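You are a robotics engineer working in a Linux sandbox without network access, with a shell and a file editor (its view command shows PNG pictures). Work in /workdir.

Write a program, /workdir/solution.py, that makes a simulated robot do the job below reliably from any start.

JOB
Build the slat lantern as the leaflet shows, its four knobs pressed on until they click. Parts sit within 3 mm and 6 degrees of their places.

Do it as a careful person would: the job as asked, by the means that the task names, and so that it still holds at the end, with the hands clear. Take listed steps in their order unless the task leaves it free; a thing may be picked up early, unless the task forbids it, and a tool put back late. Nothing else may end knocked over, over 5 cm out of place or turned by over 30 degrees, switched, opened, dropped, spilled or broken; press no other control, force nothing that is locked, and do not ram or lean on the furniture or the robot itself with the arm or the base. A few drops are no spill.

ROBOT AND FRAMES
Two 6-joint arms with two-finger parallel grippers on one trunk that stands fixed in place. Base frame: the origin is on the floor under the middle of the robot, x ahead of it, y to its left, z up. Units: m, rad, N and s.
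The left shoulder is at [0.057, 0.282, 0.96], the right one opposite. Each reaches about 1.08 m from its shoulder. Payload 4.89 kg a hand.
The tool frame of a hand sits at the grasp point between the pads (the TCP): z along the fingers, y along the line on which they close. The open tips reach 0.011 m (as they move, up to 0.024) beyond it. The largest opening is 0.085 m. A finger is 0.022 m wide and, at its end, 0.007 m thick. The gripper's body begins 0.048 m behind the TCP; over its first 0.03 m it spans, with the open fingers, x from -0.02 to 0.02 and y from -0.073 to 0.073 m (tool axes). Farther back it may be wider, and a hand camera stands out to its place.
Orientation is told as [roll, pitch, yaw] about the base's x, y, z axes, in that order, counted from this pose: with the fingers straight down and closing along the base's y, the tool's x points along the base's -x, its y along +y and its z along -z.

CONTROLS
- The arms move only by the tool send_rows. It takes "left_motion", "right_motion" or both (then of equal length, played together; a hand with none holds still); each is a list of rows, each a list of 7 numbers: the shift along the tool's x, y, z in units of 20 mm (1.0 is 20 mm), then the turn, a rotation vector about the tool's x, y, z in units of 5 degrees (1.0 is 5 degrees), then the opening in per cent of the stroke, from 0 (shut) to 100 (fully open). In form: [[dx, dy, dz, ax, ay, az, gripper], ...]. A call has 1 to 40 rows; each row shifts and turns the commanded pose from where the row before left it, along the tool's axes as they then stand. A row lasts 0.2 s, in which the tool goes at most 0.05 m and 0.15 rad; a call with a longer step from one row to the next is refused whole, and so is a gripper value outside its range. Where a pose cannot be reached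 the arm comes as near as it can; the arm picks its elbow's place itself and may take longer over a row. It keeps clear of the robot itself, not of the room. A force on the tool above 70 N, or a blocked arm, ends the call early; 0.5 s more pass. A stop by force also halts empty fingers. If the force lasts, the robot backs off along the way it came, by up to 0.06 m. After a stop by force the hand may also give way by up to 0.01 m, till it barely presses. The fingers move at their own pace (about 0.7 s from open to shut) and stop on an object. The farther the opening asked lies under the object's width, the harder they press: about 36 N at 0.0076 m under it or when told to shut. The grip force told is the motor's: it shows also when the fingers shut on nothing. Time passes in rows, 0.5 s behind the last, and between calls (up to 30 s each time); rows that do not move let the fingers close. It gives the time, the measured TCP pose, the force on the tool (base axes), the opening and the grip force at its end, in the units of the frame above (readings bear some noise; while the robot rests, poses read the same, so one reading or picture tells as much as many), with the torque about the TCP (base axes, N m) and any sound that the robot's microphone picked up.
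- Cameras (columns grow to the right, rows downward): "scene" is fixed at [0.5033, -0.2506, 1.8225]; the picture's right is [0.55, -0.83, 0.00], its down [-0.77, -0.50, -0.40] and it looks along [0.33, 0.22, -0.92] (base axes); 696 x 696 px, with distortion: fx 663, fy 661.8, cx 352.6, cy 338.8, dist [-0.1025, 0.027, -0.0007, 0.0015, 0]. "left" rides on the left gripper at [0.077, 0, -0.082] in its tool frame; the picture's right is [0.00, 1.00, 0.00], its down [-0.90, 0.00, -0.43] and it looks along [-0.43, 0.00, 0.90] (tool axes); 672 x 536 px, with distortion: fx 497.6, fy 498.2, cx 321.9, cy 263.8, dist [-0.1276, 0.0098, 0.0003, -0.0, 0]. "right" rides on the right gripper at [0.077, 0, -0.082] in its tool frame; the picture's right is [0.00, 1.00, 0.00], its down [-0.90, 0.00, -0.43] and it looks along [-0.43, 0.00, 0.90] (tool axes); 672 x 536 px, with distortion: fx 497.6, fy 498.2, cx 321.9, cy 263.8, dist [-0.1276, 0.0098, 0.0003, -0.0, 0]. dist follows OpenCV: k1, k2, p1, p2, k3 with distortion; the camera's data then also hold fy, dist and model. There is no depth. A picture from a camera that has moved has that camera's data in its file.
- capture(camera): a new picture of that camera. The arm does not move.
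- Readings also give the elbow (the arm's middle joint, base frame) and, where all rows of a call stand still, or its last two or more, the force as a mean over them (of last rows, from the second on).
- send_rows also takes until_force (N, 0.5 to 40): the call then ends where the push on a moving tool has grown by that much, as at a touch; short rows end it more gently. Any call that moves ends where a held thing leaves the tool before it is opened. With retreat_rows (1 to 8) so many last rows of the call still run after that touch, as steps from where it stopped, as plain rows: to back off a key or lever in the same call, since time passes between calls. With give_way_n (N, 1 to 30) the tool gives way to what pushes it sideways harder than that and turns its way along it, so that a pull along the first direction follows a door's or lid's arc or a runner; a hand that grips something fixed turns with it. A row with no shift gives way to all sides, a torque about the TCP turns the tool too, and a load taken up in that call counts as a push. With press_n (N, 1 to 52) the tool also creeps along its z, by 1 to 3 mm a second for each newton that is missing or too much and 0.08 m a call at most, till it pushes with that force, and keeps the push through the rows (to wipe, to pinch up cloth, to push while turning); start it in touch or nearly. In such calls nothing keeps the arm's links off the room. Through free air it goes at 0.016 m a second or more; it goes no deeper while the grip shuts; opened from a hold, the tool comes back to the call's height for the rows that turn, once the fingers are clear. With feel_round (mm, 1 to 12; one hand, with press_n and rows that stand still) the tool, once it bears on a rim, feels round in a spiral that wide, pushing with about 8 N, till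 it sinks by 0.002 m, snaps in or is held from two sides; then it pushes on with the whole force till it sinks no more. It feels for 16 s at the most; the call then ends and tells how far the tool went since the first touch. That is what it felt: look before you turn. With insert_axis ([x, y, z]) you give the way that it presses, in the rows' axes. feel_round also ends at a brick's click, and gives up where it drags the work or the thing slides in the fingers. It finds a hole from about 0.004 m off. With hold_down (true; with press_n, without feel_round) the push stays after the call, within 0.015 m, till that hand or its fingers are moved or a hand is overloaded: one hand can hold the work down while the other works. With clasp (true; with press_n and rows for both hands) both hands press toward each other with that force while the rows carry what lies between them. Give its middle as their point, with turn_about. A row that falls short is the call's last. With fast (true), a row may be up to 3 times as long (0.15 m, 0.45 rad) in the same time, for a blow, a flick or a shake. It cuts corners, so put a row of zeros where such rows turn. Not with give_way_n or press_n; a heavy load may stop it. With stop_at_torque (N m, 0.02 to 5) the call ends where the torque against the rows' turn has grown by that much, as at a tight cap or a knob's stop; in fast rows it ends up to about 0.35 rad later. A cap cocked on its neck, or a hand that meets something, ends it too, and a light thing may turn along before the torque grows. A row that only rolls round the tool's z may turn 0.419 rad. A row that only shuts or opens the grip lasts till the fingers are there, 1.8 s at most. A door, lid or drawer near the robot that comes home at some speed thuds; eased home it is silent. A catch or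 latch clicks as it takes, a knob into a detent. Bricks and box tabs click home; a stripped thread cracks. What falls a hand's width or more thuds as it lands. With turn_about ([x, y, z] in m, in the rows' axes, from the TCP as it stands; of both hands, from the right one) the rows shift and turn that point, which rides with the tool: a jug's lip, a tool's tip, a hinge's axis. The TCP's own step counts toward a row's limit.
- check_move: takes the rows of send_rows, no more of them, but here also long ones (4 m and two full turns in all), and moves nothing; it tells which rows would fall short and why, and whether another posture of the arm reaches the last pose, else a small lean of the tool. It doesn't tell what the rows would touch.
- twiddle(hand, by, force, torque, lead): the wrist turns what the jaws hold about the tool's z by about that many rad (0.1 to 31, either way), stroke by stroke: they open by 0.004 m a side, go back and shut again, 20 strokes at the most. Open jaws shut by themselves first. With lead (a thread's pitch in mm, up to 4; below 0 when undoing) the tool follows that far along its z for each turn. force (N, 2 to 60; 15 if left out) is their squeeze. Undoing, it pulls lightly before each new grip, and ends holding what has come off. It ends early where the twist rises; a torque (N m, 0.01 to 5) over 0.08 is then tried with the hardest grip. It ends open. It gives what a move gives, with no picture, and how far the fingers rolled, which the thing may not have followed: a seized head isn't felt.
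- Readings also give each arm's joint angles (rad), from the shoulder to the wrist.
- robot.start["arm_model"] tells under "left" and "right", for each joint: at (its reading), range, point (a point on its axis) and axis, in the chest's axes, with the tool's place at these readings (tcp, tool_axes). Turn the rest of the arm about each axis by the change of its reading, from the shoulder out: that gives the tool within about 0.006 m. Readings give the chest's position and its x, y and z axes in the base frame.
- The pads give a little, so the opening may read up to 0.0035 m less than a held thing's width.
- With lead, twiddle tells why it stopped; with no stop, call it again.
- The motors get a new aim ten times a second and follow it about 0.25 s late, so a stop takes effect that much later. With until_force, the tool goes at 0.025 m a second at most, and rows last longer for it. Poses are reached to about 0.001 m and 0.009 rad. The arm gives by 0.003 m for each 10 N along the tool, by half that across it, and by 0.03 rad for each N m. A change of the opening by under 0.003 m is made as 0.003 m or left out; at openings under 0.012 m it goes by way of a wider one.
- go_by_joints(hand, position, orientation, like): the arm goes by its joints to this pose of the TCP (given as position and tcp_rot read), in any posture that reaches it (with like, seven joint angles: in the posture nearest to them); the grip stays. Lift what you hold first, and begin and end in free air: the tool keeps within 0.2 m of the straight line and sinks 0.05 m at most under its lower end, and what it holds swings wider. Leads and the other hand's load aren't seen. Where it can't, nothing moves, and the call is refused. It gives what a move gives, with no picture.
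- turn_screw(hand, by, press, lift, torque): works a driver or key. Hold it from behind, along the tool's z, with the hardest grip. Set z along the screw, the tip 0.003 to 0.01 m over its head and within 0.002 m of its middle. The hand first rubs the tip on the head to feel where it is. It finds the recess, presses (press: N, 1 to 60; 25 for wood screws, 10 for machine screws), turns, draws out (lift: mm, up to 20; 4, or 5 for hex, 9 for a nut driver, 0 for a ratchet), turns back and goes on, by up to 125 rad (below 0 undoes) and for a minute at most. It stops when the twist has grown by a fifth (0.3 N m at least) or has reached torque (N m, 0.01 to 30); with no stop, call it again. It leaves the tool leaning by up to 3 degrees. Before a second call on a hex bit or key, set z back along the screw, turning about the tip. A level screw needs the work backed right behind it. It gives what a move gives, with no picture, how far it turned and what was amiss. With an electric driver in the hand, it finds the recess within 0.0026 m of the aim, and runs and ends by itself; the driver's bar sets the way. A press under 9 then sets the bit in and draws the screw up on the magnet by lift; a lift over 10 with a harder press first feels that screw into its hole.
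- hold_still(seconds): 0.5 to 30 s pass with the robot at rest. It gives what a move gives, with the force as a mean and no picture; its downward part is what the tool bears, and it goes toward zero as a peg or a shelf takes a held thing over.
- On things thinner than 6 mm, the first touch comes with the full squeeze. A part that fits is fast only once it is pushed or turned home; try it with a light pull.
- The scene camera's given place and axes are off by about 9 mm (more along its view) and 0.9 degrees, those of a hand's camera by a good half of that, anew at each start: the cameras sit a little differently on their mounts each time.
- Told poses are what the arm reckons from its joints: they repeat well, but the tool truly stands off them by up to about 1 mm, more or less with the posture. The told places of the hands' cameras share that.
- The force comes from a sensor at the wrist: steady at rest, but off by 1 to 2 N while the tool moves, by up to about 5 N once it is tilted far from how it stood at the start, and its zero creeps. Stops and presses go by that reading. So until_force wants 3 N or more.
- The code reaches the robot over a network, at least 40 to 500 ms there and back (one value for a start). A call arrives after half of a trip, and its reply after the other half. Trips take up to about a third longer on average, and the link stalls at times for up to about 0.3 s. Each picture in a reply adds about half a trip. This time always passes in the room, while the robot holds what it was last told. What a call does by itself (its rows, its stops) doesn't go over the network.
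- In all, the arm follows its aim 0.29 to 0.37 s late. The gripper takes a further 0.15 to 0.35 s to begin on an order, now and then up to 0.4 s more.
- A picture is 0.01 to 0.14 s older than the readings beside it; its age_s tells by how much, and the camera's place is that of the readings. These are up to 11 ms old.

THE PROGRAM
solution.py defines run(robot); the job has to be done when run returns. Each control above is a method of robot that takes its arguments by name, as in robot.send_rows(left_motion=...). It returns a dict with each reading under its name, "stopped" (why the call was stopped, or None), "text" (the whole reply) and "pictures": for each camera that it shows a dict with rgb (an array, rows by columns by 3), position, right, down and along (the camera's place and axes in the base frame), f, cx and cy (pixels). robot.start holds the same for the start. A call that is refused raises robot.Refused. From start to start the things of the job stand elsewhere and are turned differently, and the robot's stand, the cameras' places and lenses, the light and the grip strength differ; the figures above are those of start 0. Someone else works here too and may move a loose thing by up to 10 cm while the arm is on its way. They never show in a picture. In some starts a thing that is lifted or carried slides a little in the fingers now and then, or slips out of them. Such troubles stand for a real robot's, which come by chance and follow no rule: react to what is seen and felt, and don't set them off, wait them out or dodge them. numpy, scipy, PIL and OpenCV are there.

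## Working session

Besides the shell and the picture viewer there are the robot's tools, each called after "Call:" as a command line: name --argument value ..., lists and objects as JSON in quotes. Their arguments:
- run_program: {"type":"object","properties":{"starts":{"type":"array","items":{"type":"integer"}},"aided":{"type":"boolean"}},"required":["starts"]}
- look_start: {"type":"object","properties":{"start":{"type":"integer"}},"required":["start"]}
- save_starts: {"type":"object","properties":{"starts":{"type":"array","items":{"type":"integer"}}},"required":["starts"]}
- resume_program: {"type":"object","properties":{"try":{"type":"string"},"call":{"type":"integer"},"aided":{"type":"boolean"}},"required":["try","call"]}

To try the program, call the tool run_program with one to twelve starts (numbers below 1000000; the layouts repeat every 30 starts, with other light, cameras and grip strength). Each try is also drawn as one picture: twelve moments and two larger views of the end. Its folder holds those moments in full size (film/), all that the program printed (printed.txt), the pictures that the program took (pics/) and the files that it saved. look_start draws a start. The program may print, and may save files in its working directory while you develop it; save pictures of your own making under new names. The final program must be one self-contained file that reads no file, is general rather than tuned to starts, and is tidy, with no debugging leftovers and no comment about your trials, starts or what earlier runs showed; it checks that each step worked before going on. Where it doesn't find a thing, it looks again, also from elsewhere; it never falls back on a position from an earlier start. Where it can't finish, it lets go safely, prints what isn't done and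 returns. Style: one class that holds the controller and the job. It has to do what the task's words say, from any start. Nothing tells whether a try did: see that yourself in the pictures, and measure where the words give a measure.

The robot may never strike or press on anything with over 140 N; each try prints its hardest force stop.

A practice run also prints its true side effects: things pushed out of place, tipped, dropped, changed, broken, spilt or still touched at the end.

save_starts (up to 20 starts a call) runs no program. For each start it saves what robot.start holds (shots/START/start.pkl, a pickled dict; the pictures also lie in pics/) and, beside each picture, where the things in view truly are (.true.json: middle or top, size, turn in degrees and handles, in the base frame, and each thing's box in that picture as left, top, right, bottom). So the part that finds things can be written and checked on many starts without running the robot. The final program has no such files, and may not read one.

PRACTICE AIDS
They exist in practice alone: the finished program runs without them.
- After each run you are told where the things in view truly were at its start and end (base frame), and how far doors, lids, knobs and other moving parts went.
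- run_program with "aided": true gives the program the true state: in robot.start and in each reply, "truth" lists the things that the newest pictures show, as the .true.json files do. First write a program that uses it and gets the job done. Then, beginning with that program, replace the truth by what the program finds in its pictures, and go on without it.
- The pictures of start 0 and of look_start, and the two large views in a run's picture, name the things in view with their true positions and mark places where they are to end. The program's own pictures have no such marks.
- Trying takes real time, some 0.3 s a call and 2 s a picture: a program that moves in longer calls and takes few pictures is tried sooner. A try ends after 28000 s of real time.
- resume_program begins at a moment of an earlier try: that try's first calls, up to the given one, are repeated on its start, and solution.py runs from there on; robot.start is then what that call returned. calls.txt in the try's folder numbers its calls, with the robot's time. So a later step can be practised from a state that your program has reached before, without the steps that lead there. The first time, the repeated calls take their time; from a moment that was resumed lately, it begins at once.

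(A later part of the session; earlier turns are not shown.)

```bash
cd /workdir/dev; cat p6_job.py
```

```text
# ---------------------------------------------------------------- the controller and the job

ROW_UNITS = np.repeat([20 * MM, 5 * DEG], 3)
TOUCH = 4.0             # N
SEARCH = [(0, 0)] * 2 + [r * np.array([np.cos(a), np.sin(a)]) for r in (0.8 * MM, 1.7 * MM) for a in np.array([0, 3, 1, 4, 2, 5]) * 60 * DEG]
SLIPS = [(drop, pitch) for pitch in (0, 11, -11, 22, -22) for drop in (0, 10, 20, 30)]     # mm and degrees
PAD_PLANE = np.array([1, 0, 1, 0, 1, 0])    # the ways in which a part can sit askew between the pads


def seat(title, pose, depth, on=None, guides=(), fall=0.0):
    """A place for a part: pose() tells it, the part goes in by depth, and the guides border it."""
    return Record(title=title, pose=pose, depth=depth, on=on, guides=guides, fall=fall)


def trail(thing, offset):
    """Copies of a thing along a slide."""
    return [Record(shape=thing.shape, pose=shift(*share * offset) @ thing.pose) for share in np.linspace(0, 1, 6)]


class LanternBuilder:
    """Finds the parts, makes room, and puts the lantern together. Troubles are raised as RuntimeError."""

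    def __init__(self, robot):
        self.robot = robot
        self.left, self.right = self.arms = [
            Record(name=name, side=side, shoulder=np.array([0.06, 0.42 * side, 0.96]), rest=shift(0.54, 0.36 * side, 1.12) @ DOWN,
                   mount=Record(pose=CAMERA_MOUNT), opening=STROKE, load=None, pinch=None, grip=None)
            for name, side in (("left", 1), ("right", -1))]
        self.table = self.base = None
        self.things = []
        self.drawn = dict.fromkeys(STOCK, np.zeros(3))
        self.left_to_do = ["dish", "candle", *["corner post", "door post"] * 2, *[f"{paint} slat" for paint in LAYERS] * 3,
                           "frame", *["knob", "knob's click"] * 4]
        self.clicked = self.slipped = False
        self.read(robot.start)

    # ------------------------------------------------------------ what is known

    def other(self, arm):
        return self.left if arm is self.right else self.right

    def named(self, name):
        return [thing for thing in self.things if thing.name == name]

    def without(self, *left_out):
        return [thing for thing in self.things if not any(thing is other for other in left_out)]

    def group_of(self, thing):
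        """What a thing stands on, or the thing itself, followed by all that moves with it."""
        root = thing.on or thing
        return [root, *[other for other in self.things if other.on is root]]

    def obstacles(self, *left_out):
        return solids_of([*self.without(*left_out), *filter(None, [self.table])])

    # ------------------------------------------------------------ moving

    def read(self, reply):
        self.reply = reply
        self.clicked = self.clicked or "snap" in reply.get("heard", "")
        for arm in self.arms:
            arm.tool = shift(*reply[f"{arm.name}_position"]) @ screw(np.r_[0, 0, 0, Rotation.from_euler("xyz", reply[f"{arm.name}_tcp_rot"]).as_rotvec()]) @ DOWN
            arm.width = reply[f"{arm.name}_grip_width"]
            if arm.load:
                arm.load.pose = arm.tool @ inv(arm.grip)

    def send(self, arm, tools, **options):
        """Plays one row for each tool pose. Tells whether a touch ended them."""
        poses = [arm.tool, *tools]
        rows = [[*map(float, twist_of(inv(a) @ b) / ROW_UNITS), 0.0 if arm.load else float(100 * arm.opening / STROKE)] for a, b in zip(poses, poses[1:])]
        for first in range(0, len(rows), 40):
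            try:
                self.read(self.robot.send_rows(**{f"{arm.name}_motion": rows[first:first + 40]}, **options))
            except self.robot.Refused as refusal:
                raise RuntimeError(f"a move was refused: {refusal}") from None
            stopped, part = self.reply["stopped"] or "", arm.load
            if part and (arm.width < 0.5 * arm.pinch.width or "left the tool" in stopped):
                self.slipped = True
                self.let_go(arm, part.pose, None)
                raise RuntimeError(f"the {part.name} has slipped out of the fingers")
            if stopped and "until_force" in options:
                return True
            if stopped:
                raise RuntimeError(f"the {arm.name} arm {stopped}")
        return False

    def glide(self, arm, goal, step=0.012, force=None):
        """Goes straight to a pose, or till the push grows by force. Tells whether it did grow."""
        count = 1 + int(max(norm(spot(goal) - spot(arm.tool)) / step, angle_between(goal, arm.tool) / 0.05))
        tools = [between(arm.tool, goal, k / count) for k in range(1, count + 1)]
        tools = within_reach(arm, tools + [goal], STRETCH + 0.008)
        return self.send(arm, tools, **({"until_force": force} if force else {}))

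    def steer(self, arm, goal, point):
        """Brings the tool to a pose close by, till this point of the tool's frame is just in its place."""
        for _ in range(4):
            miss = apply(goal, point) - apply(arm.tool, point)
            if angle_between(goal, arm.tool) > 0.7 * DEG or norm(miss) > 1.5 * MM:
                self.glide(arm, goal, 0.005)
            elif norm(miss[:2]) > 0.3 * MM:
                self.glide(arm, shift(*0.6 * miss) @ arm.tool)

    def travel(self, arm, goal):
        """Goes round all that is known to a pose, with the other arm out of the way."""
        other = self.other(arm)
        if goal is not arm.rest and norm(spot(other.tool) - spot(other.rest)) > 0.02:
            self.travel(other, other.rest)
        widths = {arm.width} if arm.load else {round(arm.width, 2), round(arm.opening, 2)}
        balls, solids = np.vstack([hand_balls(arm, width, arm.load, arm.grip) for width in widths]), self.obstacles(arm.load)
        tools = route(arm, arm.tool, goal, balls, solids)
        if tools is None:
            legs = route(arm, arm.tool, arm.rest, balls, solids), route(arm, arm.rest, goal, balls, solids)
            if None in legs:
                raise RuntimeError(f"the {arm.name} arm has no free way")
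            tools = legs[0] + legs[1]
        self.send(arm, tools + [goal] * 2)
        if norm(spot(arm.tool) - spot(goal)) > 0.015:
            raise RuntimeError(f"the {arm.name} arm fell short")

    def set_opening(self, arm, opening):
        arm.opening = opening
        self.send(arm, [arm.tool])

    def back_off(self, arm):
        self.glide(arm, arm.tool @ shift(z=-BACK_OFF))

    def persist(self, step, failure):
        """Repeats a step till it tells that it is done. After repeated trouble, all is looked over first."""
        troubles = []
        for _ in range(14):
            try:
                if len(troubles) > 1:
                    self.review()
                if step():
                    return
            except RuntimeError as trouble:
                troubles.append(str(trouble))
                if self.left.load or self.right.load or troubles.count(str(trouble)) > 3:
                    raise
                print(trouble)
        raise RuntimeError(failure)

    # ------------------------------------------------------------ looking

    def look(self, arm):
        return make_view(self.robot.capture(camera=arm.name)["pictures"][arm.name], arm.tool, arm.width, arm.mount)

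    def peer(self, arm, point, distance, aside=0.0):
        """Looks at a point from about this far beyond the fingers, with the heading turned aside."""
        yaw = np.arctan2(*(point - arm.shoulder)[1::-1]) + aside
        tools = np.array([shift(*point) @ pointing(yaw, tilt * DEG) @ shift(-0.015, 0, -distance - extra)
                          for extra in (0, 0.05, 0.1) for tilt in TILTS])
        usable = (strain(arm, tools) < 0.8) & (clearance(arm, tools, hand_balls(arm, arm.opening), self.obstacles()) > 0.02)
        self.travel(arm, tools[usable.argmax()] if usable.any() else within_reach(arm, tools[-1:], 0.76)[0])
        return self.look(arm)

    def refit(self, thing, views, others, spread):
        """Moves a thing to where the views show it, if they show it close to where it was thought to be."""
        best, merit = None, 0.5
        sure = 1 if thing.name == "slat rack" else 0.6      # its slots repeat, so that the colours have to tell
        for scale in (0, 1, 2.2) if thing.name in ("base", *STOCK) else (0, 1):
            trial = Record(**vars(thing))
            support = settle(trial, views, others, np.multiply(spread, max(scale, 1)), rough=scale > 0)
            if support > merit and (support > sure or likeness(trial, views, others)[0] > 0.3):
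                best, merit = trial.pose, support + 0.05
            if merit > (0.68 if scale else 0.8):
                break
        if best is not None:
            thing.pose = best
        return best is not None

    def refresh(self, thing, views):
        """Fits a thing together with all that it moves with. Tells whether it was seen."""
        group = self.group_of(thing)
        whole = Record(name=group[0].name, shape=merged(group), pose=group[0].pose)
        seen = self.refit(whole, views, self.without(*group), (6, 6, 0.7, 0.1, 0.1, 3))
        self.shift_group(group, whole.pose)
        return seen

    @staticmethod
    def shift_group(group, pose):
        change = screw(twist_of(pose @ inv(group[0].pose)))
        for thing in group:
            thing.pose = change @ thing.pose

    def refine(self, part, views):
        """Fits one part within the play of its seat."""
        return self.refit(part, views, self.without(part), (1, 1, 0.3, 0.3, 0.3, 2))

    def fit_load(self, arm, views, slips, needed):
        """Finds how the part sits in the fingers: as before, or near one of these slips. Tells whether it is clear enough."""
        part, others, tool = arm.load, self.without(arm.load), views[0].tool
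        pads = tool @ shift(z=0.01)
        centred = tool @ inv(arm.pinch.pose @ screw(twist_of(inv(arm.pinch.pose) @ arm.grip) * PAD_PLANE))
        turning = 0.1 if part.name == "knob" else 1
        best, merit = None, needed
        for drop, pitch, size in [(0, 0, 1), *[(*slip, 6) for slip in slips]]:
            trial = new_thing(part.name, raised(pads @ turn(Y, pitch * turning * DEG) @ inv(pads) @ centred, -drop * MM))
            spread = np.array([size ** 0.6, 0.5, size, 0.5, size * turning, 0.5])
            for share in (1, 0.3) if size > 1 else ():
                align(job_for(trial, views, PAD_PLANE * spread * share, pads), others)
            job, = fit([job_for(trial, views, spread, pads)], others, spans=(3, 2, 1.5))
            rating = job.support - 0.15 * (size > 1) - 0.002 * (drop + abs(pitch))
            if rating > merit and job.seen > 5:
                best, merit = trial.pose, rating
            if merit > (0.62 if size > 1 else 0.7):
                break
        if best is not None:
            arm.grip = inv(best) @ tool
            part.pose = arm.tool @ inv(arm.grip)
        return best is not None

    def check_load(self, arm, view):
        """Finds how the carried part sits in the fingers; if in doubt, also against another background."""
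        views = [focused(view, arm.load)]
        if not self.fit_load(arm, views, SLIPS[:1], 0.6):
            self.glide(arm, raised(arm.tool, 0.05))
            views.append(Record(**{**vars(focused(self.look(arm), arm.load)), "tool": view.tool, "gripper": view.gripper}))
            if not self.fit_load(arm, views, SLIPS, 0.4):
                raise RuntimeError(f"the {arm.load.name} can't be made out in the fingers")

    def overview(self, x=0.66, height=1.15):
        """Pictures of the whole table."""
        views = []
        for arm, ys in ((self.left, (0.45, 0.15)), (self.right, (-0.12, -0.38))):
            arm.opening = STROKE
            for y in ys:
                self.travel(arm, shift(x, y, height) @ DOWN)
                views.append(self.look(arm))
        return views

    def survey(self):
        """Finds the cameras on their mounts, the table, and all that stands on it."""
        views = self.overview()
        for arm in self.arms:
            if calibrate([view for view in views if view.mount is arm.mount]) < 0.7:
                raise RuntimeError(f"the {arm.name} camera doesn't show its fingers")
        wanted = ["leaflet", "slat rack", "base", "frame", "post rack", "dish", "candle"] + ["knob"] * 4
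        for standpoint in (None, (0.74, 1.08), (0.6, 1.22)):
            views = self.overview(*standpoint) if standpoint else views
            self.table = self.table or find_table(views)
            for name in list(wanted) if self.table else ():
                thing = find(name, views, self.things, top_of(self.table), rests=KINDS[name].rests[:1])
                stock = stock_of(thing, views, self.things) if thing else []
                if thing and len(stock) == len(blanks_in(name, UPRIGHT)):
                    self.things += [thing, *stock]
                    wanted.remove(name)
            if not wanted:
                break
        else:
            raise RuntimeError("not found: " + ", ".join(wanted))
        self.base, = self.named("base")
        posts = self.group_of(self.named("post rack")[0])[1:]
        for pair in (posts[:2], posts[2:]):
            self.read_grooves(self.right, pair)

    def read_grooves(self, arm, posts):
        """Looks closely at posts in their rack, till it is clear which way their grooves face."""
        arm.opening, views = 0.04, []
        for aside in (0, 50, -50, 0):
            views.append(self.peer(arm, np.mean([spot(post.pose) for post in posts], 0) + POST_TOP * Z, 0.09, aside * DEG))
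            if not self.refresh(posts[0], views):
                self.seek(arm, posts[0].on)
                views = []
                continue
            for post in posts:
                settle_turned(post, views, self.without(post), (1, 1, 0.3, 0.3, 0.3, 3))
            if all([turn_by_grooves(post, views, self.without(post)) for post in posts]):
                return

    def glances(self, arm, places):
        """Views from three sides of each of these places in turn, and last of the whole table, each with the region shown."""
        arm.opening = STROKE
        for place in places:
            point = np.r_[place[:2], max(TABLE_TOP, place[2] - 0.05)]
            views = [self.peer(arm, point, 0.22, aside * DEG) for aside in (-65, 0, 65)]
            yield views, (np.maximum(place[:2] - 0.18, top_of(self.table)[0]), place[:2] + 0.18)
        yield self.overview(), top_of(self.table)

    def seek(self, arm, thing):
        """Finds a thing again that isn't where it was thought to be: with what it stood on, or else by itself."""
        root, before = thing.on or thing, spot(thing.pose)
        if root is self.base or root.name in STOCK:
            print(f"looking for the {root.name}")
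            group = self.group_of(root)
            known = [other for other in self.without(*group) if not fallen(other)]
            rests = [(moved_to(root.pose, (0, 0, 0)), -35, 35)]
< truncated lines 290-563 >
...    """The easiest way to bring the shut fingertips to a point at a part: an arm and a tool pose, or None."""
        poses = np.array([shift(*point) @ turn(Z, yaw * DEG) for yaw in range(0, 360, 15)])
        ways = [(way[0] + grip.cost, arm, poses[way[1]] @ grip.pose) for grip in GRIPS["fingertips"] for arm in self.arms
                if (way := easiest(arm, grip, poses, HOVER, *self.surroundings(part, None)))]
        return min(ways, key=lambda way: way[0])[1:] if ways else None

    def nudge(self, part):
        """Pushes a part that can't be gripped toward more room, or else draws it there under the fingertips."""
        solids = solids_of(self.without(part))
        for move in nudges(part, solids, self.table):
            arm, tool = self.touch_for(part, move.point) or (None, None)
            if arm:
                tools = np.array([shift(*share * move.stroke) @ tool for share in np.linspace(0, 1, 12)])
                if np.isfinite(strain(arm, tools)).all() and clearance(arm, tools, hand_balls(arm, 0), solids).min() > 1.5 * MM:
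                    break
        else:
            raise RuntimeError(f"the {part.name} can't be taken up")
        arm.opening = 0
        self.travel(arm, raised(tool, 0.035))
        touched = self.glide(arm, raised(tool, -8 * MM if move.drawn else 0), 0.003, TOUCH)
        if touched and move.drawn:
            self.send(arm, [moved_to(arm.tool, spot(arm.tool) + spot(end) - spot(tool)) for end in tools], press_n=TOUCH)
        elif not touched:
            self.glide(arm, tools[-1], 0.004, force=2 * TOUCH)
        self.glide(arm, raised(arm.tool, BACK_OFF))
        self.review(part)
        self.locate(arm, part)

    def bring(self, part, seats):
        """Brings a part to one of the seats that seats() gives."""
        self.persist(lambda: self.put_right(part) if fallen(part) else self.carry(part, seats()), f"the {part.name} could not be placed")

    # ------------------------------------------------------------ making room

    def set_aside(self, part, keep_off=()):
        if not self.plan(part, self.spare_places(part, keep_off)):
            raise RuntimeError(f"the {part.name} is out of reach")
        self.bring(part, lambda: self.spare_places(part, keep_off))

    def bring_nearer(self, part):
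        """Makes a part easier to get at: draws its rack nearer, or puts it down at a better place."""
        if not part.on:
            return self.put_right(part)
        rack = part.on
        offset = self.rack_offset(rack) if rack.name in STOCK else np.zeros(3)
        if norm(offset) < 0.012:
            raise RuntimeError(f"the {part.name} is out of reach")
        self.drawn[rack.name] = self.drawn[rack.name] + offset
        self.slide(rack, offset)

    def rack_offset(self, rack):
        """The slide that brings all in a rack within reach of the arm on its side."""
        arm = self.left if rack.name == "slat rack" else self.right
        tools = np.array([raised(thing.pose @ GRIPS[family(thing)][0].pose, 0.03) for thing in self.group_of(rack)[1:]])
        return self.best_offset(rack, lambda offset: posture(arm, shift(*offset) @ tools).stretch.max() - 0.01)

    def best_offset(self, root, stretch, keep_off=()):
        """The shortest free slide of a base or rack that keeps stretch(offset) easy."""
        group = self.group_of(root)
        solids = solids_of([thing for thing in self.without(*group) if thing.name not in ROUND] + list(keep_off))
        balls = carried_balls(root.pose, root.shape)
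        rim = apply(inv(self.table.pose), balls[:, :3])[:, 0] - balls[:, 3]
        offsets = np.array(list(itertools.product(np.arange(-0.25, 0.001, 0.01), np.arange(-0.12, 0.121, 0.01), [0])))
        offsets = offsets[offsets[:, 0] + rim.min() > min(rim.min(), 0.005) - 1e-4]
        costs = np.array([norm(offset) + 10 * max(0, stretch(offset) - 0.775) for offset in offsets])
        least = min(gap(solids, balls[:, :3], balls[:, 3]) - MM, 8 * MM)
        best, limit = np.zeros(3), np.inf
        for cost, offset in sorted(zip(costs, offsets), key=lambda entry: entry[0]):
            if cost >= limit:
                break
            gaps = [gap(solids, balls[:, :3] + share * offset, balls[:, 3]) for share in (1, 0.75, 0.5, 0.25)]
            cost += 2 * (ROOMY - gaps[0])
            if min(gaps) > least and cost < limit:
                best, limit = offset, cost
        return best

    def slide(self, root, offset, keep_off=()):
        """Slides the base or a rack over the table, after clearing its way."""
        goal = spot(root.pose) + offset
        if norm(offset) < 0.012:
            return
        swept = trail(root, offset)
        for thing in self.without():
            balls = carried_balls(thing.pose, thing.shape)
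            if thing.name in ROUND and not thing.on and gap(solids_of(swept), balls[:, :3], balls[:, 3]) < 12 * MM:
                self.set_aside(thing, [*swept, *keep_off])
        self.persist(lambda: self.shove(root, goal), f"the {root.name} won't slide")

    def shove(self, root, goal):
        """One go at sliding the base by its recess, or a rack by a grip. Tells whether it is at the goal."""
        handle, way = self.handle_for(root, (goal - spot(root.pose)) * (1, 1, 0))
        arm = way.arm
        if not self.reach_for(arm, handle, way.grip, way.start):
            return False
        offset = (goal - spot(root.pose)) * (1, 1, 0)
        play = unit(offset) * (16 if root is self.base else 1) * MM
        try:
            if root is self.base:
                self.glide(arm, raised(arm.tool, -4 * MM), 0.001, TOUCH)
                self.glide(arm, raised(arm.tool, 0.5 * MM))
            else:
                self.shut_on(arm, handle, way.grip)
            before = spot(arm.tool)
            self.glide(arm, shift(*offset + play) @ arm.tool, 0.005, force=25)
            self.shift_group(self.group_of(root), shift(*(spot(arm.tool) - before - play) * (1, 1, 0)) @ root.pose)
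            self.glide(arm, shift(*-play / 2) @ arm.tool, 0.005)
        finally:
            self.set_opening(arm, way.grip.opening)
            self.back_off(arm)
        if not self.refresh(root, [self.peer(arm, spot(handle.pose), 0.2)]):
            self.seek(arm, root)
        return norm((goal - spot(root.pose))[:2]) < 0.015

    def handle_for(self, root, offset):
        """What to hold for a slide, and how."""
        group = self.group_of(root)
        best, limit = None, np.inf
        for handle in group[1:] if root.name == "slat rack" else group:
            floor = solids_of([self.table])
            solids = solids_of(self.without(handle, root))
            poses = same_poses(handle, handle.pose)
            for grip, arm in itertools.product(GRIPS[family(handle)], self.arms):
                ends = shift(*offset * 1.1) @ poses @ grip.pose
                fits = np.isfinite(strain(arm, ends))
                fits[fits] = clearance(arm, ends[fits], hand_balls(arm, grip.opening), self.obstacles(*group)) > 8 * MM if fits.any() else []
                start = fits.any() and easiest(arm, grip, poses[fits], 0, floor, solids, limit - grip.cost)
                if start:
                    limit = grip.cost + start[0]
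                    best = handle, Record(arm=arm, grip=grip, start=inv(handle.pose) @ poses[fits][start[1]])
        if best is None:
            raise RuntimeError(f"the {root.name} is out of reach")
        return best

    def make_room(self):
        """Slides the base to where both arms reach over it, and fetches the knobs that the lantern would hide."""
        corners = np.array([self.base.pose @ shift(*corner * MM, 0.18) @ DOWN for corner in SOCKETS])
        sides = np.array([self.base.pose @ turn(Z, k * 90 * DEG) @ shift(55 * MM, 0, 0.22) @ DOWN for k in range(4)])
        rack, = self.named("slat rack")
        lane = trail(rack, self.rack_offset(rack))
        offset = self.best_offset(self.base, lambda offset: max(posture(self.right, shift(*offset) @ corners).stretch.max(),
                                                                posture(self.left, shift(*offset) @ sides).stretch.max()), lane)
        lantern = Record(name="lantern", shape=shape([box((-75, 75), (-75, 75), (0, 210))], ball=0.04), pose=shift(*offset) @ self.base.pose, on=None)
        self.slide(self.base, offset, [lantern, *lane])
        lantern.pose = self.base.pose
        for knob in self.named("knob"):
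            present, self.things = self.things, [lantern, *[thing for thing in self.things if not thing.on]]
            later = self.plan(knob, self.spare_places(knob))
            self.things = present
            if not (later and later.cost < 2.5) and self.plan(knob, self.spare_places(knob)):
                self.set_aside(knob, [lantern, *lane])

    # ------------------------------------------------------------ the steps of the leaflet

    def post_seats(self, quarter=0):
        """The sockets: back left, back right, front left, front right. The door is on the base's -x side."""
        def socket(title, x, y, yaw):
            place = turn(Z, quarter * 90 * DEG) @ shift(x * MM, y * MM, BASE_TOP) @ turn(Z, yaw * DEG)
            return seat(f"the {title} socket", lambda: self.base.pose @ place, TENON, self.base)

        return [socket("back left", 55, 55, 180), socket("back right", 55, -55, 90),
                socket("front left", -55, 55, 0), socket("front right", -55, -55, 0)]

    def choose_door(self):
        """Chooses the door's side and each post's socket so that all are easy to reach; gives the posts by socket."""
        pairs = [sorted(self.named(name), key=lambda post: post.pose[0, 3]) for name in ("corner post", "door post")]
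        choices = []
        for quarter in range(4):
            seats = self.post_seats(quarter)
            total, order = 0.2 * -np.cos(heading(self.base.pose) + quarter * 90 * DEG), []
            for pair, sockets in zip(pairs, (seats[:2], seats[2:])):
                costs = np.array([[getattr(self.plan(post, [socket]), "cost", 10) for post in pair] for socket in sockets])
                crossed = np.trace(costs[::-1]) < np.trace(costs)
                total += min(np.trace(costs), np.trace(costs[::-1]))
                order += pair[::-1] if crossed else pair
            choices.append((total, quarter, order))
        _, quarter, posts = min(choices)
        self.base.pose = self.base.pose @ turn(Z, quarter * 90 * DEG)
        return posts

    def slat_seat(self, title, posts, layer):
        def pose():
            mouths = []
            for post, other in (posts, posts[::-1]):
                toward = np.round(unit(apply(inv(post.pose), spot(other.pose))))
                mouths.append(apply(post.pose, toward * 9 * MM + POST_TOP * Z))
            middle, along = np.mean(mouths, 0), mouths[1] - mouths[0]
            return shift(*middle[:2], self.base.pose[2, 3] + BASE_TOP + layer * SLAT_HEIGHT) @ turn(Z, np.arctan2(along[1], along[0]))

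        return seat(f"the {title} grooves", pose, POST_TOP - layer * SLAT_HEIGHT, self.base, posts, fall=0.024 if layer == 0 else 0)

    def install(self, part, place):
        self.bring(part, lambda: [place])
        self.left_to_do.remove(part.name)
        print(f"{part.name}: in {place.title}")

    def put_back(self, rack):
        """Slides a rack back by as much as it was drawn."""
        offset, self.drawn[rack.name] = self.drawn[rack.name], np.zeros(3)
        self.slide(rack, -offset)

    def press(self, knob, place):
        """Presses a knob with the shut fingers, harder and harder. Tells whether it has clicked."""
        arm, tool = self.touch_for(knob, spot(knob.pose) + KNOB_HEIGHT * Z) or (None, None)
        if not arm:
            raise RuntimeError("the knob is out of reach")
        touch = inv(knob.pose) @ tool
        arm.opening = 0
        self.travel(arm, raised(knob.pose @ touch, 0.03))
        views = [self.look(arm)]
        if not self.refresh(knob, views):
            self.seek(arm, self.base)
            return False
        self.refit(knob, views, self.without(knob), (1, 1, 4, 0.5, 0.5, 0))
        self.steer(arm, raised(knob.pose @ touch, 0.014), np.zeros(3))
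        if self.glide(arm, raised(arm.tool, -0.024), 0.002, TOUCH):
            for force in (12, 22, 32, 42, 52):
                if not self.clicked:
                    self.send(arm, [arm.tool] * 6, press_n=force)
        self.back_off(arm)
        if not (self.clicked or self.sits(arm, knob) or self.locate(arm, knob, [Record(seat=place, way=UPRIGHT)])):
            self.bring(knob, lambda: [place])
        return self.clicked

    def build(self):
        self.survey()
        self.make_room()
        base, dish, candle, frame, post_rack, slat_rack = (self.named(name)[0] for name in ("base", "dish", "candle", "frame", *STOCK))
        self.install(dish, seat("the recess", lambda: raised(base.pose, BASE_TOP - RECESS_DEPTH), RECESS_DEPTH, base))
        self.install(candle, seat("the dish", lambda: moved_to(base.pose, spot(dish.pose) + DISH_FLOOR * Z), 16 * MM, base, [dish]))
        posts = self.choose_door()
        for post, socket in sorted(zip(posts, self.post_seats()), key=lambda pair: (pair[0].name, pair[0].pose[0, 3])):
            self.install(post, socket)
        self.put_back(post_rack)
        for layer, paint in enumerate(LAYERS):
            slats = sorted(self.named(f"{paint} slat"), key=lambda slat: -slat.pose[0, 3])
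            for slat, title, (a, b) in zip(slats, ("left", "back", "right"), ((2, 0), (0, 1), (3, 1))):
                if len(self.group_of(slat_rack)) == 2:
                    self.put_back(slat_rack)
                self.install(slat, self.slat_seat(title, (posts[a], posts[b]), layer))
        self.install(frame, seat("its place over the pins", lambda: base.pose @ shift(z=BASE_TOP + POST_TOP) @ turn(Z, 90 * DEG), PIN, base))
        for knob, hole in zip(self.named("knob"), SOCKETS):
            place = seat("its place on a pin", lambda: frame.pose @ shift(*hole * MM, FRAME_TOP), PIN - FRAME_TOP, base, [frame])
            self.clicked = False
            self.install(knob, place)
            self.persist(lambda: self.press(knob, place), "the knob doesn't click")
            self.left_to_do.remove("knob's click")

    def clear(self, arm):
        """Sets down what a hand still holds, and takes the arm back."""
        if arm.load:
            self.glide(arm, raised(arm.tool, TABLE_TOP - arm.tool[2, 3]), 0.005, TOUCH)
            self.let_go(arm, arm.load.pose, None)
        self.travel(arm, arm.rest)

    def work(self):
        for step in (self.build, lambda: self.clear(self.left), lambda: self.clear(self.right)):
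            try:
                step()
            except Exception as trouble:
                print(f"Stopped: {trouble}")
        print("Not done: " + ", ".join(self.left_to_do) if self.left_to_do else "The lantern is built.")


def run(robot):
    LanternBuilder(robot).work()
```

```bash
cd /workdir/dev; sed -n 285,565p p6_job.py
```

```text
        if root is self.base or root.name in STOCK:
            print(f"looking for the {root.name}")
            group = self.group_of(root)
            known = [other for other in self.without(*group) if not fallen(other)]
            rests = [(moved_to(root.pose, (0, 0, 0)), -35, 35)]
            for views, region in self.glances(arm, [spot(root.pose)]):
                found = find(root.name, views, known, region, form=merged(group), rests=rests)
                if found:
                    self.shift_group(group, found.pose)
                    break
            else:
                raise RuntimeError(f"the {root.name} is not to be found")
            if thing is root or norm(spot(thing.pose) - before) > 4 * MM:
                return
        self.locate(arm, thing, [Record(seat=self.seat_under(thing), way=UPRIGHT)] if thing.on else [])

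    def locate(self, arm, part, options=()):
        """Finds a part that may have fallen. If it is in the seat of one of these options, gives that option."""
        print(f"looking for the {part.name}")
        hints = [option.seat.pose() @ option.way for option in options]
        here = np.r_[spot(part.pose)[:2], TABLE_TOP]
        places = sorted(map(spot, hints), key=lambda place: norm((place - here)[:2]))
        if not places or norm((places[0] - here)[:2]) > 0.06:
            places.insert(0, here)
        part.pose, part.on = moved_to(part.pose, places[0]), None
        for views, region in self.glances(arm, places):
            pose = find_anyhow(part, views, self.without(part), region, hints)
            if pose is not None:
                part.pose = pose
                for option, hint in zip(options, hints):
                    if norm((spot(pose) - spot(hint)) * (1, 1, 0.6)) < 2.5 * MM and pose[:3, 2] @ hint[:3, 2] > np.cos(3 * DEG):
                        part.on = option.seat.on
                        return option
                return None
        raise RuntimeError(f"the {part.name} is not to be found")

    def review(self, *left_out):
        """Checks that all on the table is where it was thought to be."""
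        views = self.overview()
        loose = [thing for thing in self.without(*left_out) if not thing.on and thing.name != "leaflet"]
        for thing in [thing for thing in loose if not self.refresh(thing, views)]:
            self.seek(self.left if thing.pose[1, 3] > 0 else self.right, thing)

    # ------------------------------------------------------------ planning

    def surroundings(self, part, support):
        """The solids that a hand may come close to at a part, and all the others."""
        return solids_of(list(filter(None, [self.table, support]))), solids_of(self.without(part, support))

    def plan(self, part, seats):
        """The easiest way to bring a part to one of these seats, or None."""
        if not seats:
            return None
        starts = same_poses(part, part.pose)
        ends = np.concatenate([raised(same_poses(part, s.pose()), s.fall) for s in seats])
        here, there = self.surroundings(part, part.on), self.surroundings(part, seats[0].on)
        best, limit = None, np.inf
        for grip, arm in itertools.product(grips_for(part), self.arms):
            start = easiest(arm, grip, starts, self.depth_of(part) + HOVER, *here, limit - grip.cost)
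            end = start and easiest(arm, grip, ends, self.entry(part, seats[0]) - seats[0].fall, *there, limit - grip.cost - start[0])
            if end:
                limit = grip.cost + start[0] + end[0]
                which, way = divmod(end[1], len(starts))
                best = Record(cost=limit, arm=arm, grip=grip, seat=seats[which], way=same_poses(part, UPRIGHT)[way],
                              start=inv(part.pose) @ starts[start[1]])
        return best

    @staticmethod
    def depth_of(part):
        """How deep a part sits in its rack."""
        return {"post": TENON, "slat": 10 * MM}.get(family(part), 0)

    @staticmethod
    def entry(part, place):
        """How high over its seat a part begins to go straight down; a slat begins above the pins."""
        return place.depth + (PIN + 6 * MM if family(part) == "slat" else HOVER)

    def spare_places(self, part, keep_off=(), rest=UPRIGHT):
        """Seats on the table, free and easy to reach, where a part can wait."""
        lo, hi = top_of(self.table)
        points = np.array(list(itertools.product(np.arange(lo[0] + 0.05, 0.9, 0.02), np.arange(lo[1] + 0.15, hi[1] - 0.1, 0.02), [TABLE_TOP + 0.01])))
        size = norm(apply(rest, part.shape.balls[:, :3])[:, :2]).max()
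        room = distances(solids_of([*self.without(part), *keep_off]), points).min(0) - size
        stretch = np.min([posture(arm, np.array([shift(*p) @ DOWN for p in points])).stretch for arm in self.arms], 0)
        cost = 0.5 * norm(points - spot(part.pose)) + 5 * np.maximum(0.08 - room, 0) + 3 * np.maximum(stretch - 0.7, 0)
        cost[room < 0.035] = np.inf
        poses = []
        while len(poses) < 5 and np.isfinite(cost.min()):
            point = points[cost.argmin()]
            poses.append(shift(*point[:2], TABLE_TOP) @ rest)
            cost[norm(points - point) < 0.05] = np.inf
        return [seat("a spare place", pose.copy, 0) for pose in poses]

    def rack_places(self, part, rests):
        """The free seats in the rack of a post or slat."""
        rack, *others = self.group_of(self.named(f"{family(part)} rack")[0])
        places = [place @ rest for place in STOCK[rack.name][1] for rest in rests
                  if all(other is part or norm(spot(other.pose) - spot(rack.pose @ place)) > 0.015 for other in others)]
        return [seat("its rack", lambda place=place: rack.pose @ place, self.depth_of(part), rack) for place in places]

    # ------------------------------------------------------------ taking and placing

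    def reach_for(self, arm, thing, grip, start):
        """Brings the open fingers round a thing. Tells whether it was where it was thought to be."""
        arm.opening = grip.opening
        expected = thing.pose
        self.travel(arm, within_reach(arm, [thing.pose @ start @ grip.pose @ shift(z=-BACK_OFF)])[0])
        for stage, distance in enumerate((25 * MM, 0, 0)):
            views = [self.look(arm)]
            if not self.refresh(thing, views) or thing.on and not self.refine(thing, views):
                self.glide(arm, raised(arm.tool, BACK_OFF if stage else 0))
                self.seek(arm, thing)
                return False
            if norm(spot(thing.pose) - spot(expected)) > (4 * MM if stage else 12 * MM):
                self.glide(arm, arm.tool @ shift(z=-BACK_OFF if stage else 0))
                return False
            expected = thing.pose
            goal = thing.pose @ start @ grip.pose @ shift(z=-distance)
            if stage == 0:
                self.glide(arm, goal @ shift(z=-0.02))
            if self.glide(arm, goal, 0.005, force=TOUCH + 2 if stage < 2 else None):
                self.back_off(arm)
                raise RuntimeError(f"the fingers met something on the way to the {thing.name}")
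        return True

    def shut_on(self, arm, part, grip):
        self.set_opening(arm, 0)
        if abs(arm.width - grip.width) > 4 * MM:
            self.set_opening(arm, grip.opening)
            self.back_off(arm)
            raise RuntimeError(f"the fingers missed the {part.name}")

    def take(self, way, part):
        """Lifts a part. Tells whether it was in its place. If it slides in the fingers, it is put down again."""
        arm = way.arm
        if not self.reach_for(arm, part, way.grip, way.start):
            return False
        self.shut_on(arm, part, way.grip)
        lift, pose = self.depth_of(part) + HOVER, part.pose
        arm.load, arm.pinch, arm.grip, part.on = part, way.grip, inv(pose @ way.start) @ arm.tool, None
        self.glide(arm, raised(arm.tool, lift), 0.006)
        seen = self.fit_load(arm, [focused(self.look(arm), part)], SLIPS[:1], 0.47)
        if seen and norm(spot(arm.grip) - spot(way.grip.pose)) < 5 * MM and angle_between(arm.grip, way.grip.pose) < 5 * DEG:
            return True
        self.glide(arm, raised(arm.tool, -lift), 0.003, TOUCH)
        self.let_go(arm, pose, None)
        self.slipped = True
        raise RuntimeError(f"the {part.name} has slid in the fingers")

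    def let_go(self, arm, pose, support):
        part, arm.load = arm.load, None
        part.pose, part.on = pose, support
        self.set_opening(arm, arm.pinch.opening)
        self.back_off(arm)

    def check_seat(self, place, view):
        """Fits what a seat is in. Tells whether that is still there."""
        seen = not place.on or self.refresh(place.on, [view])
        for guide in place.guides if seen else ():
            self.refine(guide, [view])
        return seen

    def put(self, way):
        """Carries the held part to its seat, feels its way in, and lets go."""
        arm, place, part = way.arm, way.seat, way.arm.load
        entry, mouth = self.entry(part, place), place.depth + 3 * MM

        def tool_at(height, offset=(0, 0)):
            return shift(*offset, height) @ place.pose() @ way.way @ arm.grip

        self.travel(arm, tool_at(entry))
        for offset in SEARCH:
            view = self.look(arm)
            self.check_load(arm, view)
            if not self.check_seat(place, view):
                self.seek(arm, place.on)
                self.travel(arm, tool_at(entry))
                continue
            self.steer(arm, tool_at(entry, offset), spot(inv(arm.grip)))
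            if not self.glide(arm, tool_at(mouth, offset), 0.004, TOUCH):
                self.check_seat(place, self.look(arm))
                self.steer(arm, tool_at(mouth, offset), spot(inv(arm.grip)))
                if self.lower(arm, place):
                    break
            self.glide(arm, raised(arm.tool, tool_at(entry)[2, 3] - arm.tool[2, 3]), 0.004)
        else:
            raise RuntimeError(f"the {part.name} won't go into {place.title}")
        self.let_go(arm, place.pose() @ way.way, place.on)

    def lower(self, arm, place):
        """Lowers the held part from just over its seat's mouth, as far as the hand has room. Tells whether it went in."""
        def height():
            return arm.load.pose[2, 3] - place.pose()[2, 3]

        def meets(level, step):
            return height() - level > MM and self.glide(arm, raised(arm.tool, level - height()), step, TOUCH)

        end = -3 * MM
        if place.fall:
            ends = np.arange(place.fall, end, -2 * MM)
            free = clearance(arm, [raised(arm.tool, e - height()) for e in ends], hand_balls(arm, arm.pinch.opening), self.obstacles(arm.load)) > 3.5 * MM
            end = ends[max(0, free.cumprod().sum() - 1)]
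        if not meets(max(place.depth - 5 * MM, end), 0.002):
            if meets(max(end, 4 * MM), 0.005):
                meets(max(end, 4 * MM), 0.004)
            meets(end, 0.002)
        return height() < max(end, 0) + np.clip(0.35 * place.depth, 2.2 * MM, 8 * MM)

    def carry(self, part, seats):
        """One go at bringing a part to one of these seats; if it goes wrong, the part is put back. Tells whether it got there."""
        way = self.plan(part, seats)
        if way is None:
            self.bring_nearer(part)
            return False
        back = Record(arm=way.arm, seat=self.seat_under(part), way=way.start)
        self.slipped = False
        try:
            if not self.take(way, part):
                return False
            self.put(way)
        except RuntimeError as trouble:
            if way.arm.load:
                self.put(back)
            if not self.slipped:
                raise
            print(trouble)
        else:
            if self.sits(way.arm, part):
                return True
        return self.locate(way.arm, part, [back, way]) is way

    def seat_under(self, part):
        """The place where a part stands, as a seat."""
        support = part.on or Record(pose=UPRIGHT)
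        place = inv(support.pose) @ part.pose
        return seat("its old place", lambda: support.pose @ place, self.depth_of(part), part.on)

    def sits(self, arm, part):
        """Looks, from up to three sides, whether a part stands where it was put."""
        group = self.group_of(part)
        top = max(apply(thing.pose, thing.shape.balls[:, :3])[:, 2].max() for thing in group)
        share = 0.3 if part.on is self.base and part.name != "knob" else 0.8
        point = np.r_[(1 - share) * spot(group[0].pose)[:2] + share * spot(part.pose)[:2], top - 0.02]
        views = []
        for aside in (0, 60, -60):
            views.append(self.peer(arm, point, 0.1, aside * DEG))
            seen, trial = self.refresh(part, views), Record(**vars(part))
            if part.on:
                seen = self.refit(trial, views, self.without(part), (1.5, 1.5, 2, 1, 1, 2))
            if seen and norm((spot(trial.pose) - spot(part.pose)) * (1, 1, 0.6)) < 2.5 * MM:
                for thing in group:
                    if thing is part or family(thing) == "post":
                        self.refine(thing, views)
                return True
        return False

    def put_right(self, part):
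        """Takes a fallen or hemmed-in part one step on: upright, a slat onto its end, to lie more handily, or toward more room."""
        quarters = [turn(Z, k * 90 * DEG) for k in range(4 if family(part) == "post" else 1)]
        stands = [self.rack_places(part, quarters) if family(part) in ("post", "slat") else self.spare_places(part)]
        if family(part) == "slat":
            stands.append(self.rack_places(part, [ON_END]))
        seats = next((seats for seats in stands if self.plan(part, seats)), None)
        pose, limit = part.pose, np.inf
        for yaw in range(0, 360, 45) if not seats and fallen(part) and family(part) in LYING else ():
            rest = turn(Z, yaw * DEG) @ LYING[family(part)]
            for place in self.spare_places(part, rest=rest)[:2]:
                choice = [seat(place.title, (place.pose() @ quarter).copy, 0) for quarter in quarters]
                first, part.pose = self.plan(part, choice), place.pose()
                second, part.pose = first and self.plan(part, stands[-1]), pose
                if second and first.cost + second.cost < limit:
                    seats, limit = choice, first.cost + second.cost
        if not seats:
            self.nudge(part)
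        elif self.carry(part, seats) and family(part) == "post" and part.on:
            self.read_grooves(self.right, [part])

    def touch_for(self, part, point):
        """The easiest way to bring the shut fingertips to a point at a part: an arm and a tool pose, or None."""
        poses = np.array([shift(*point) @ turn(Z, yaw * DEG) for yaw in range(0, 360, 15)])
        ways = [(way[0] + grip.cost, arm, poses[way[1]] @ grip.pose) for grip in GRIPS["fingertips"] for arm in self.arms
```

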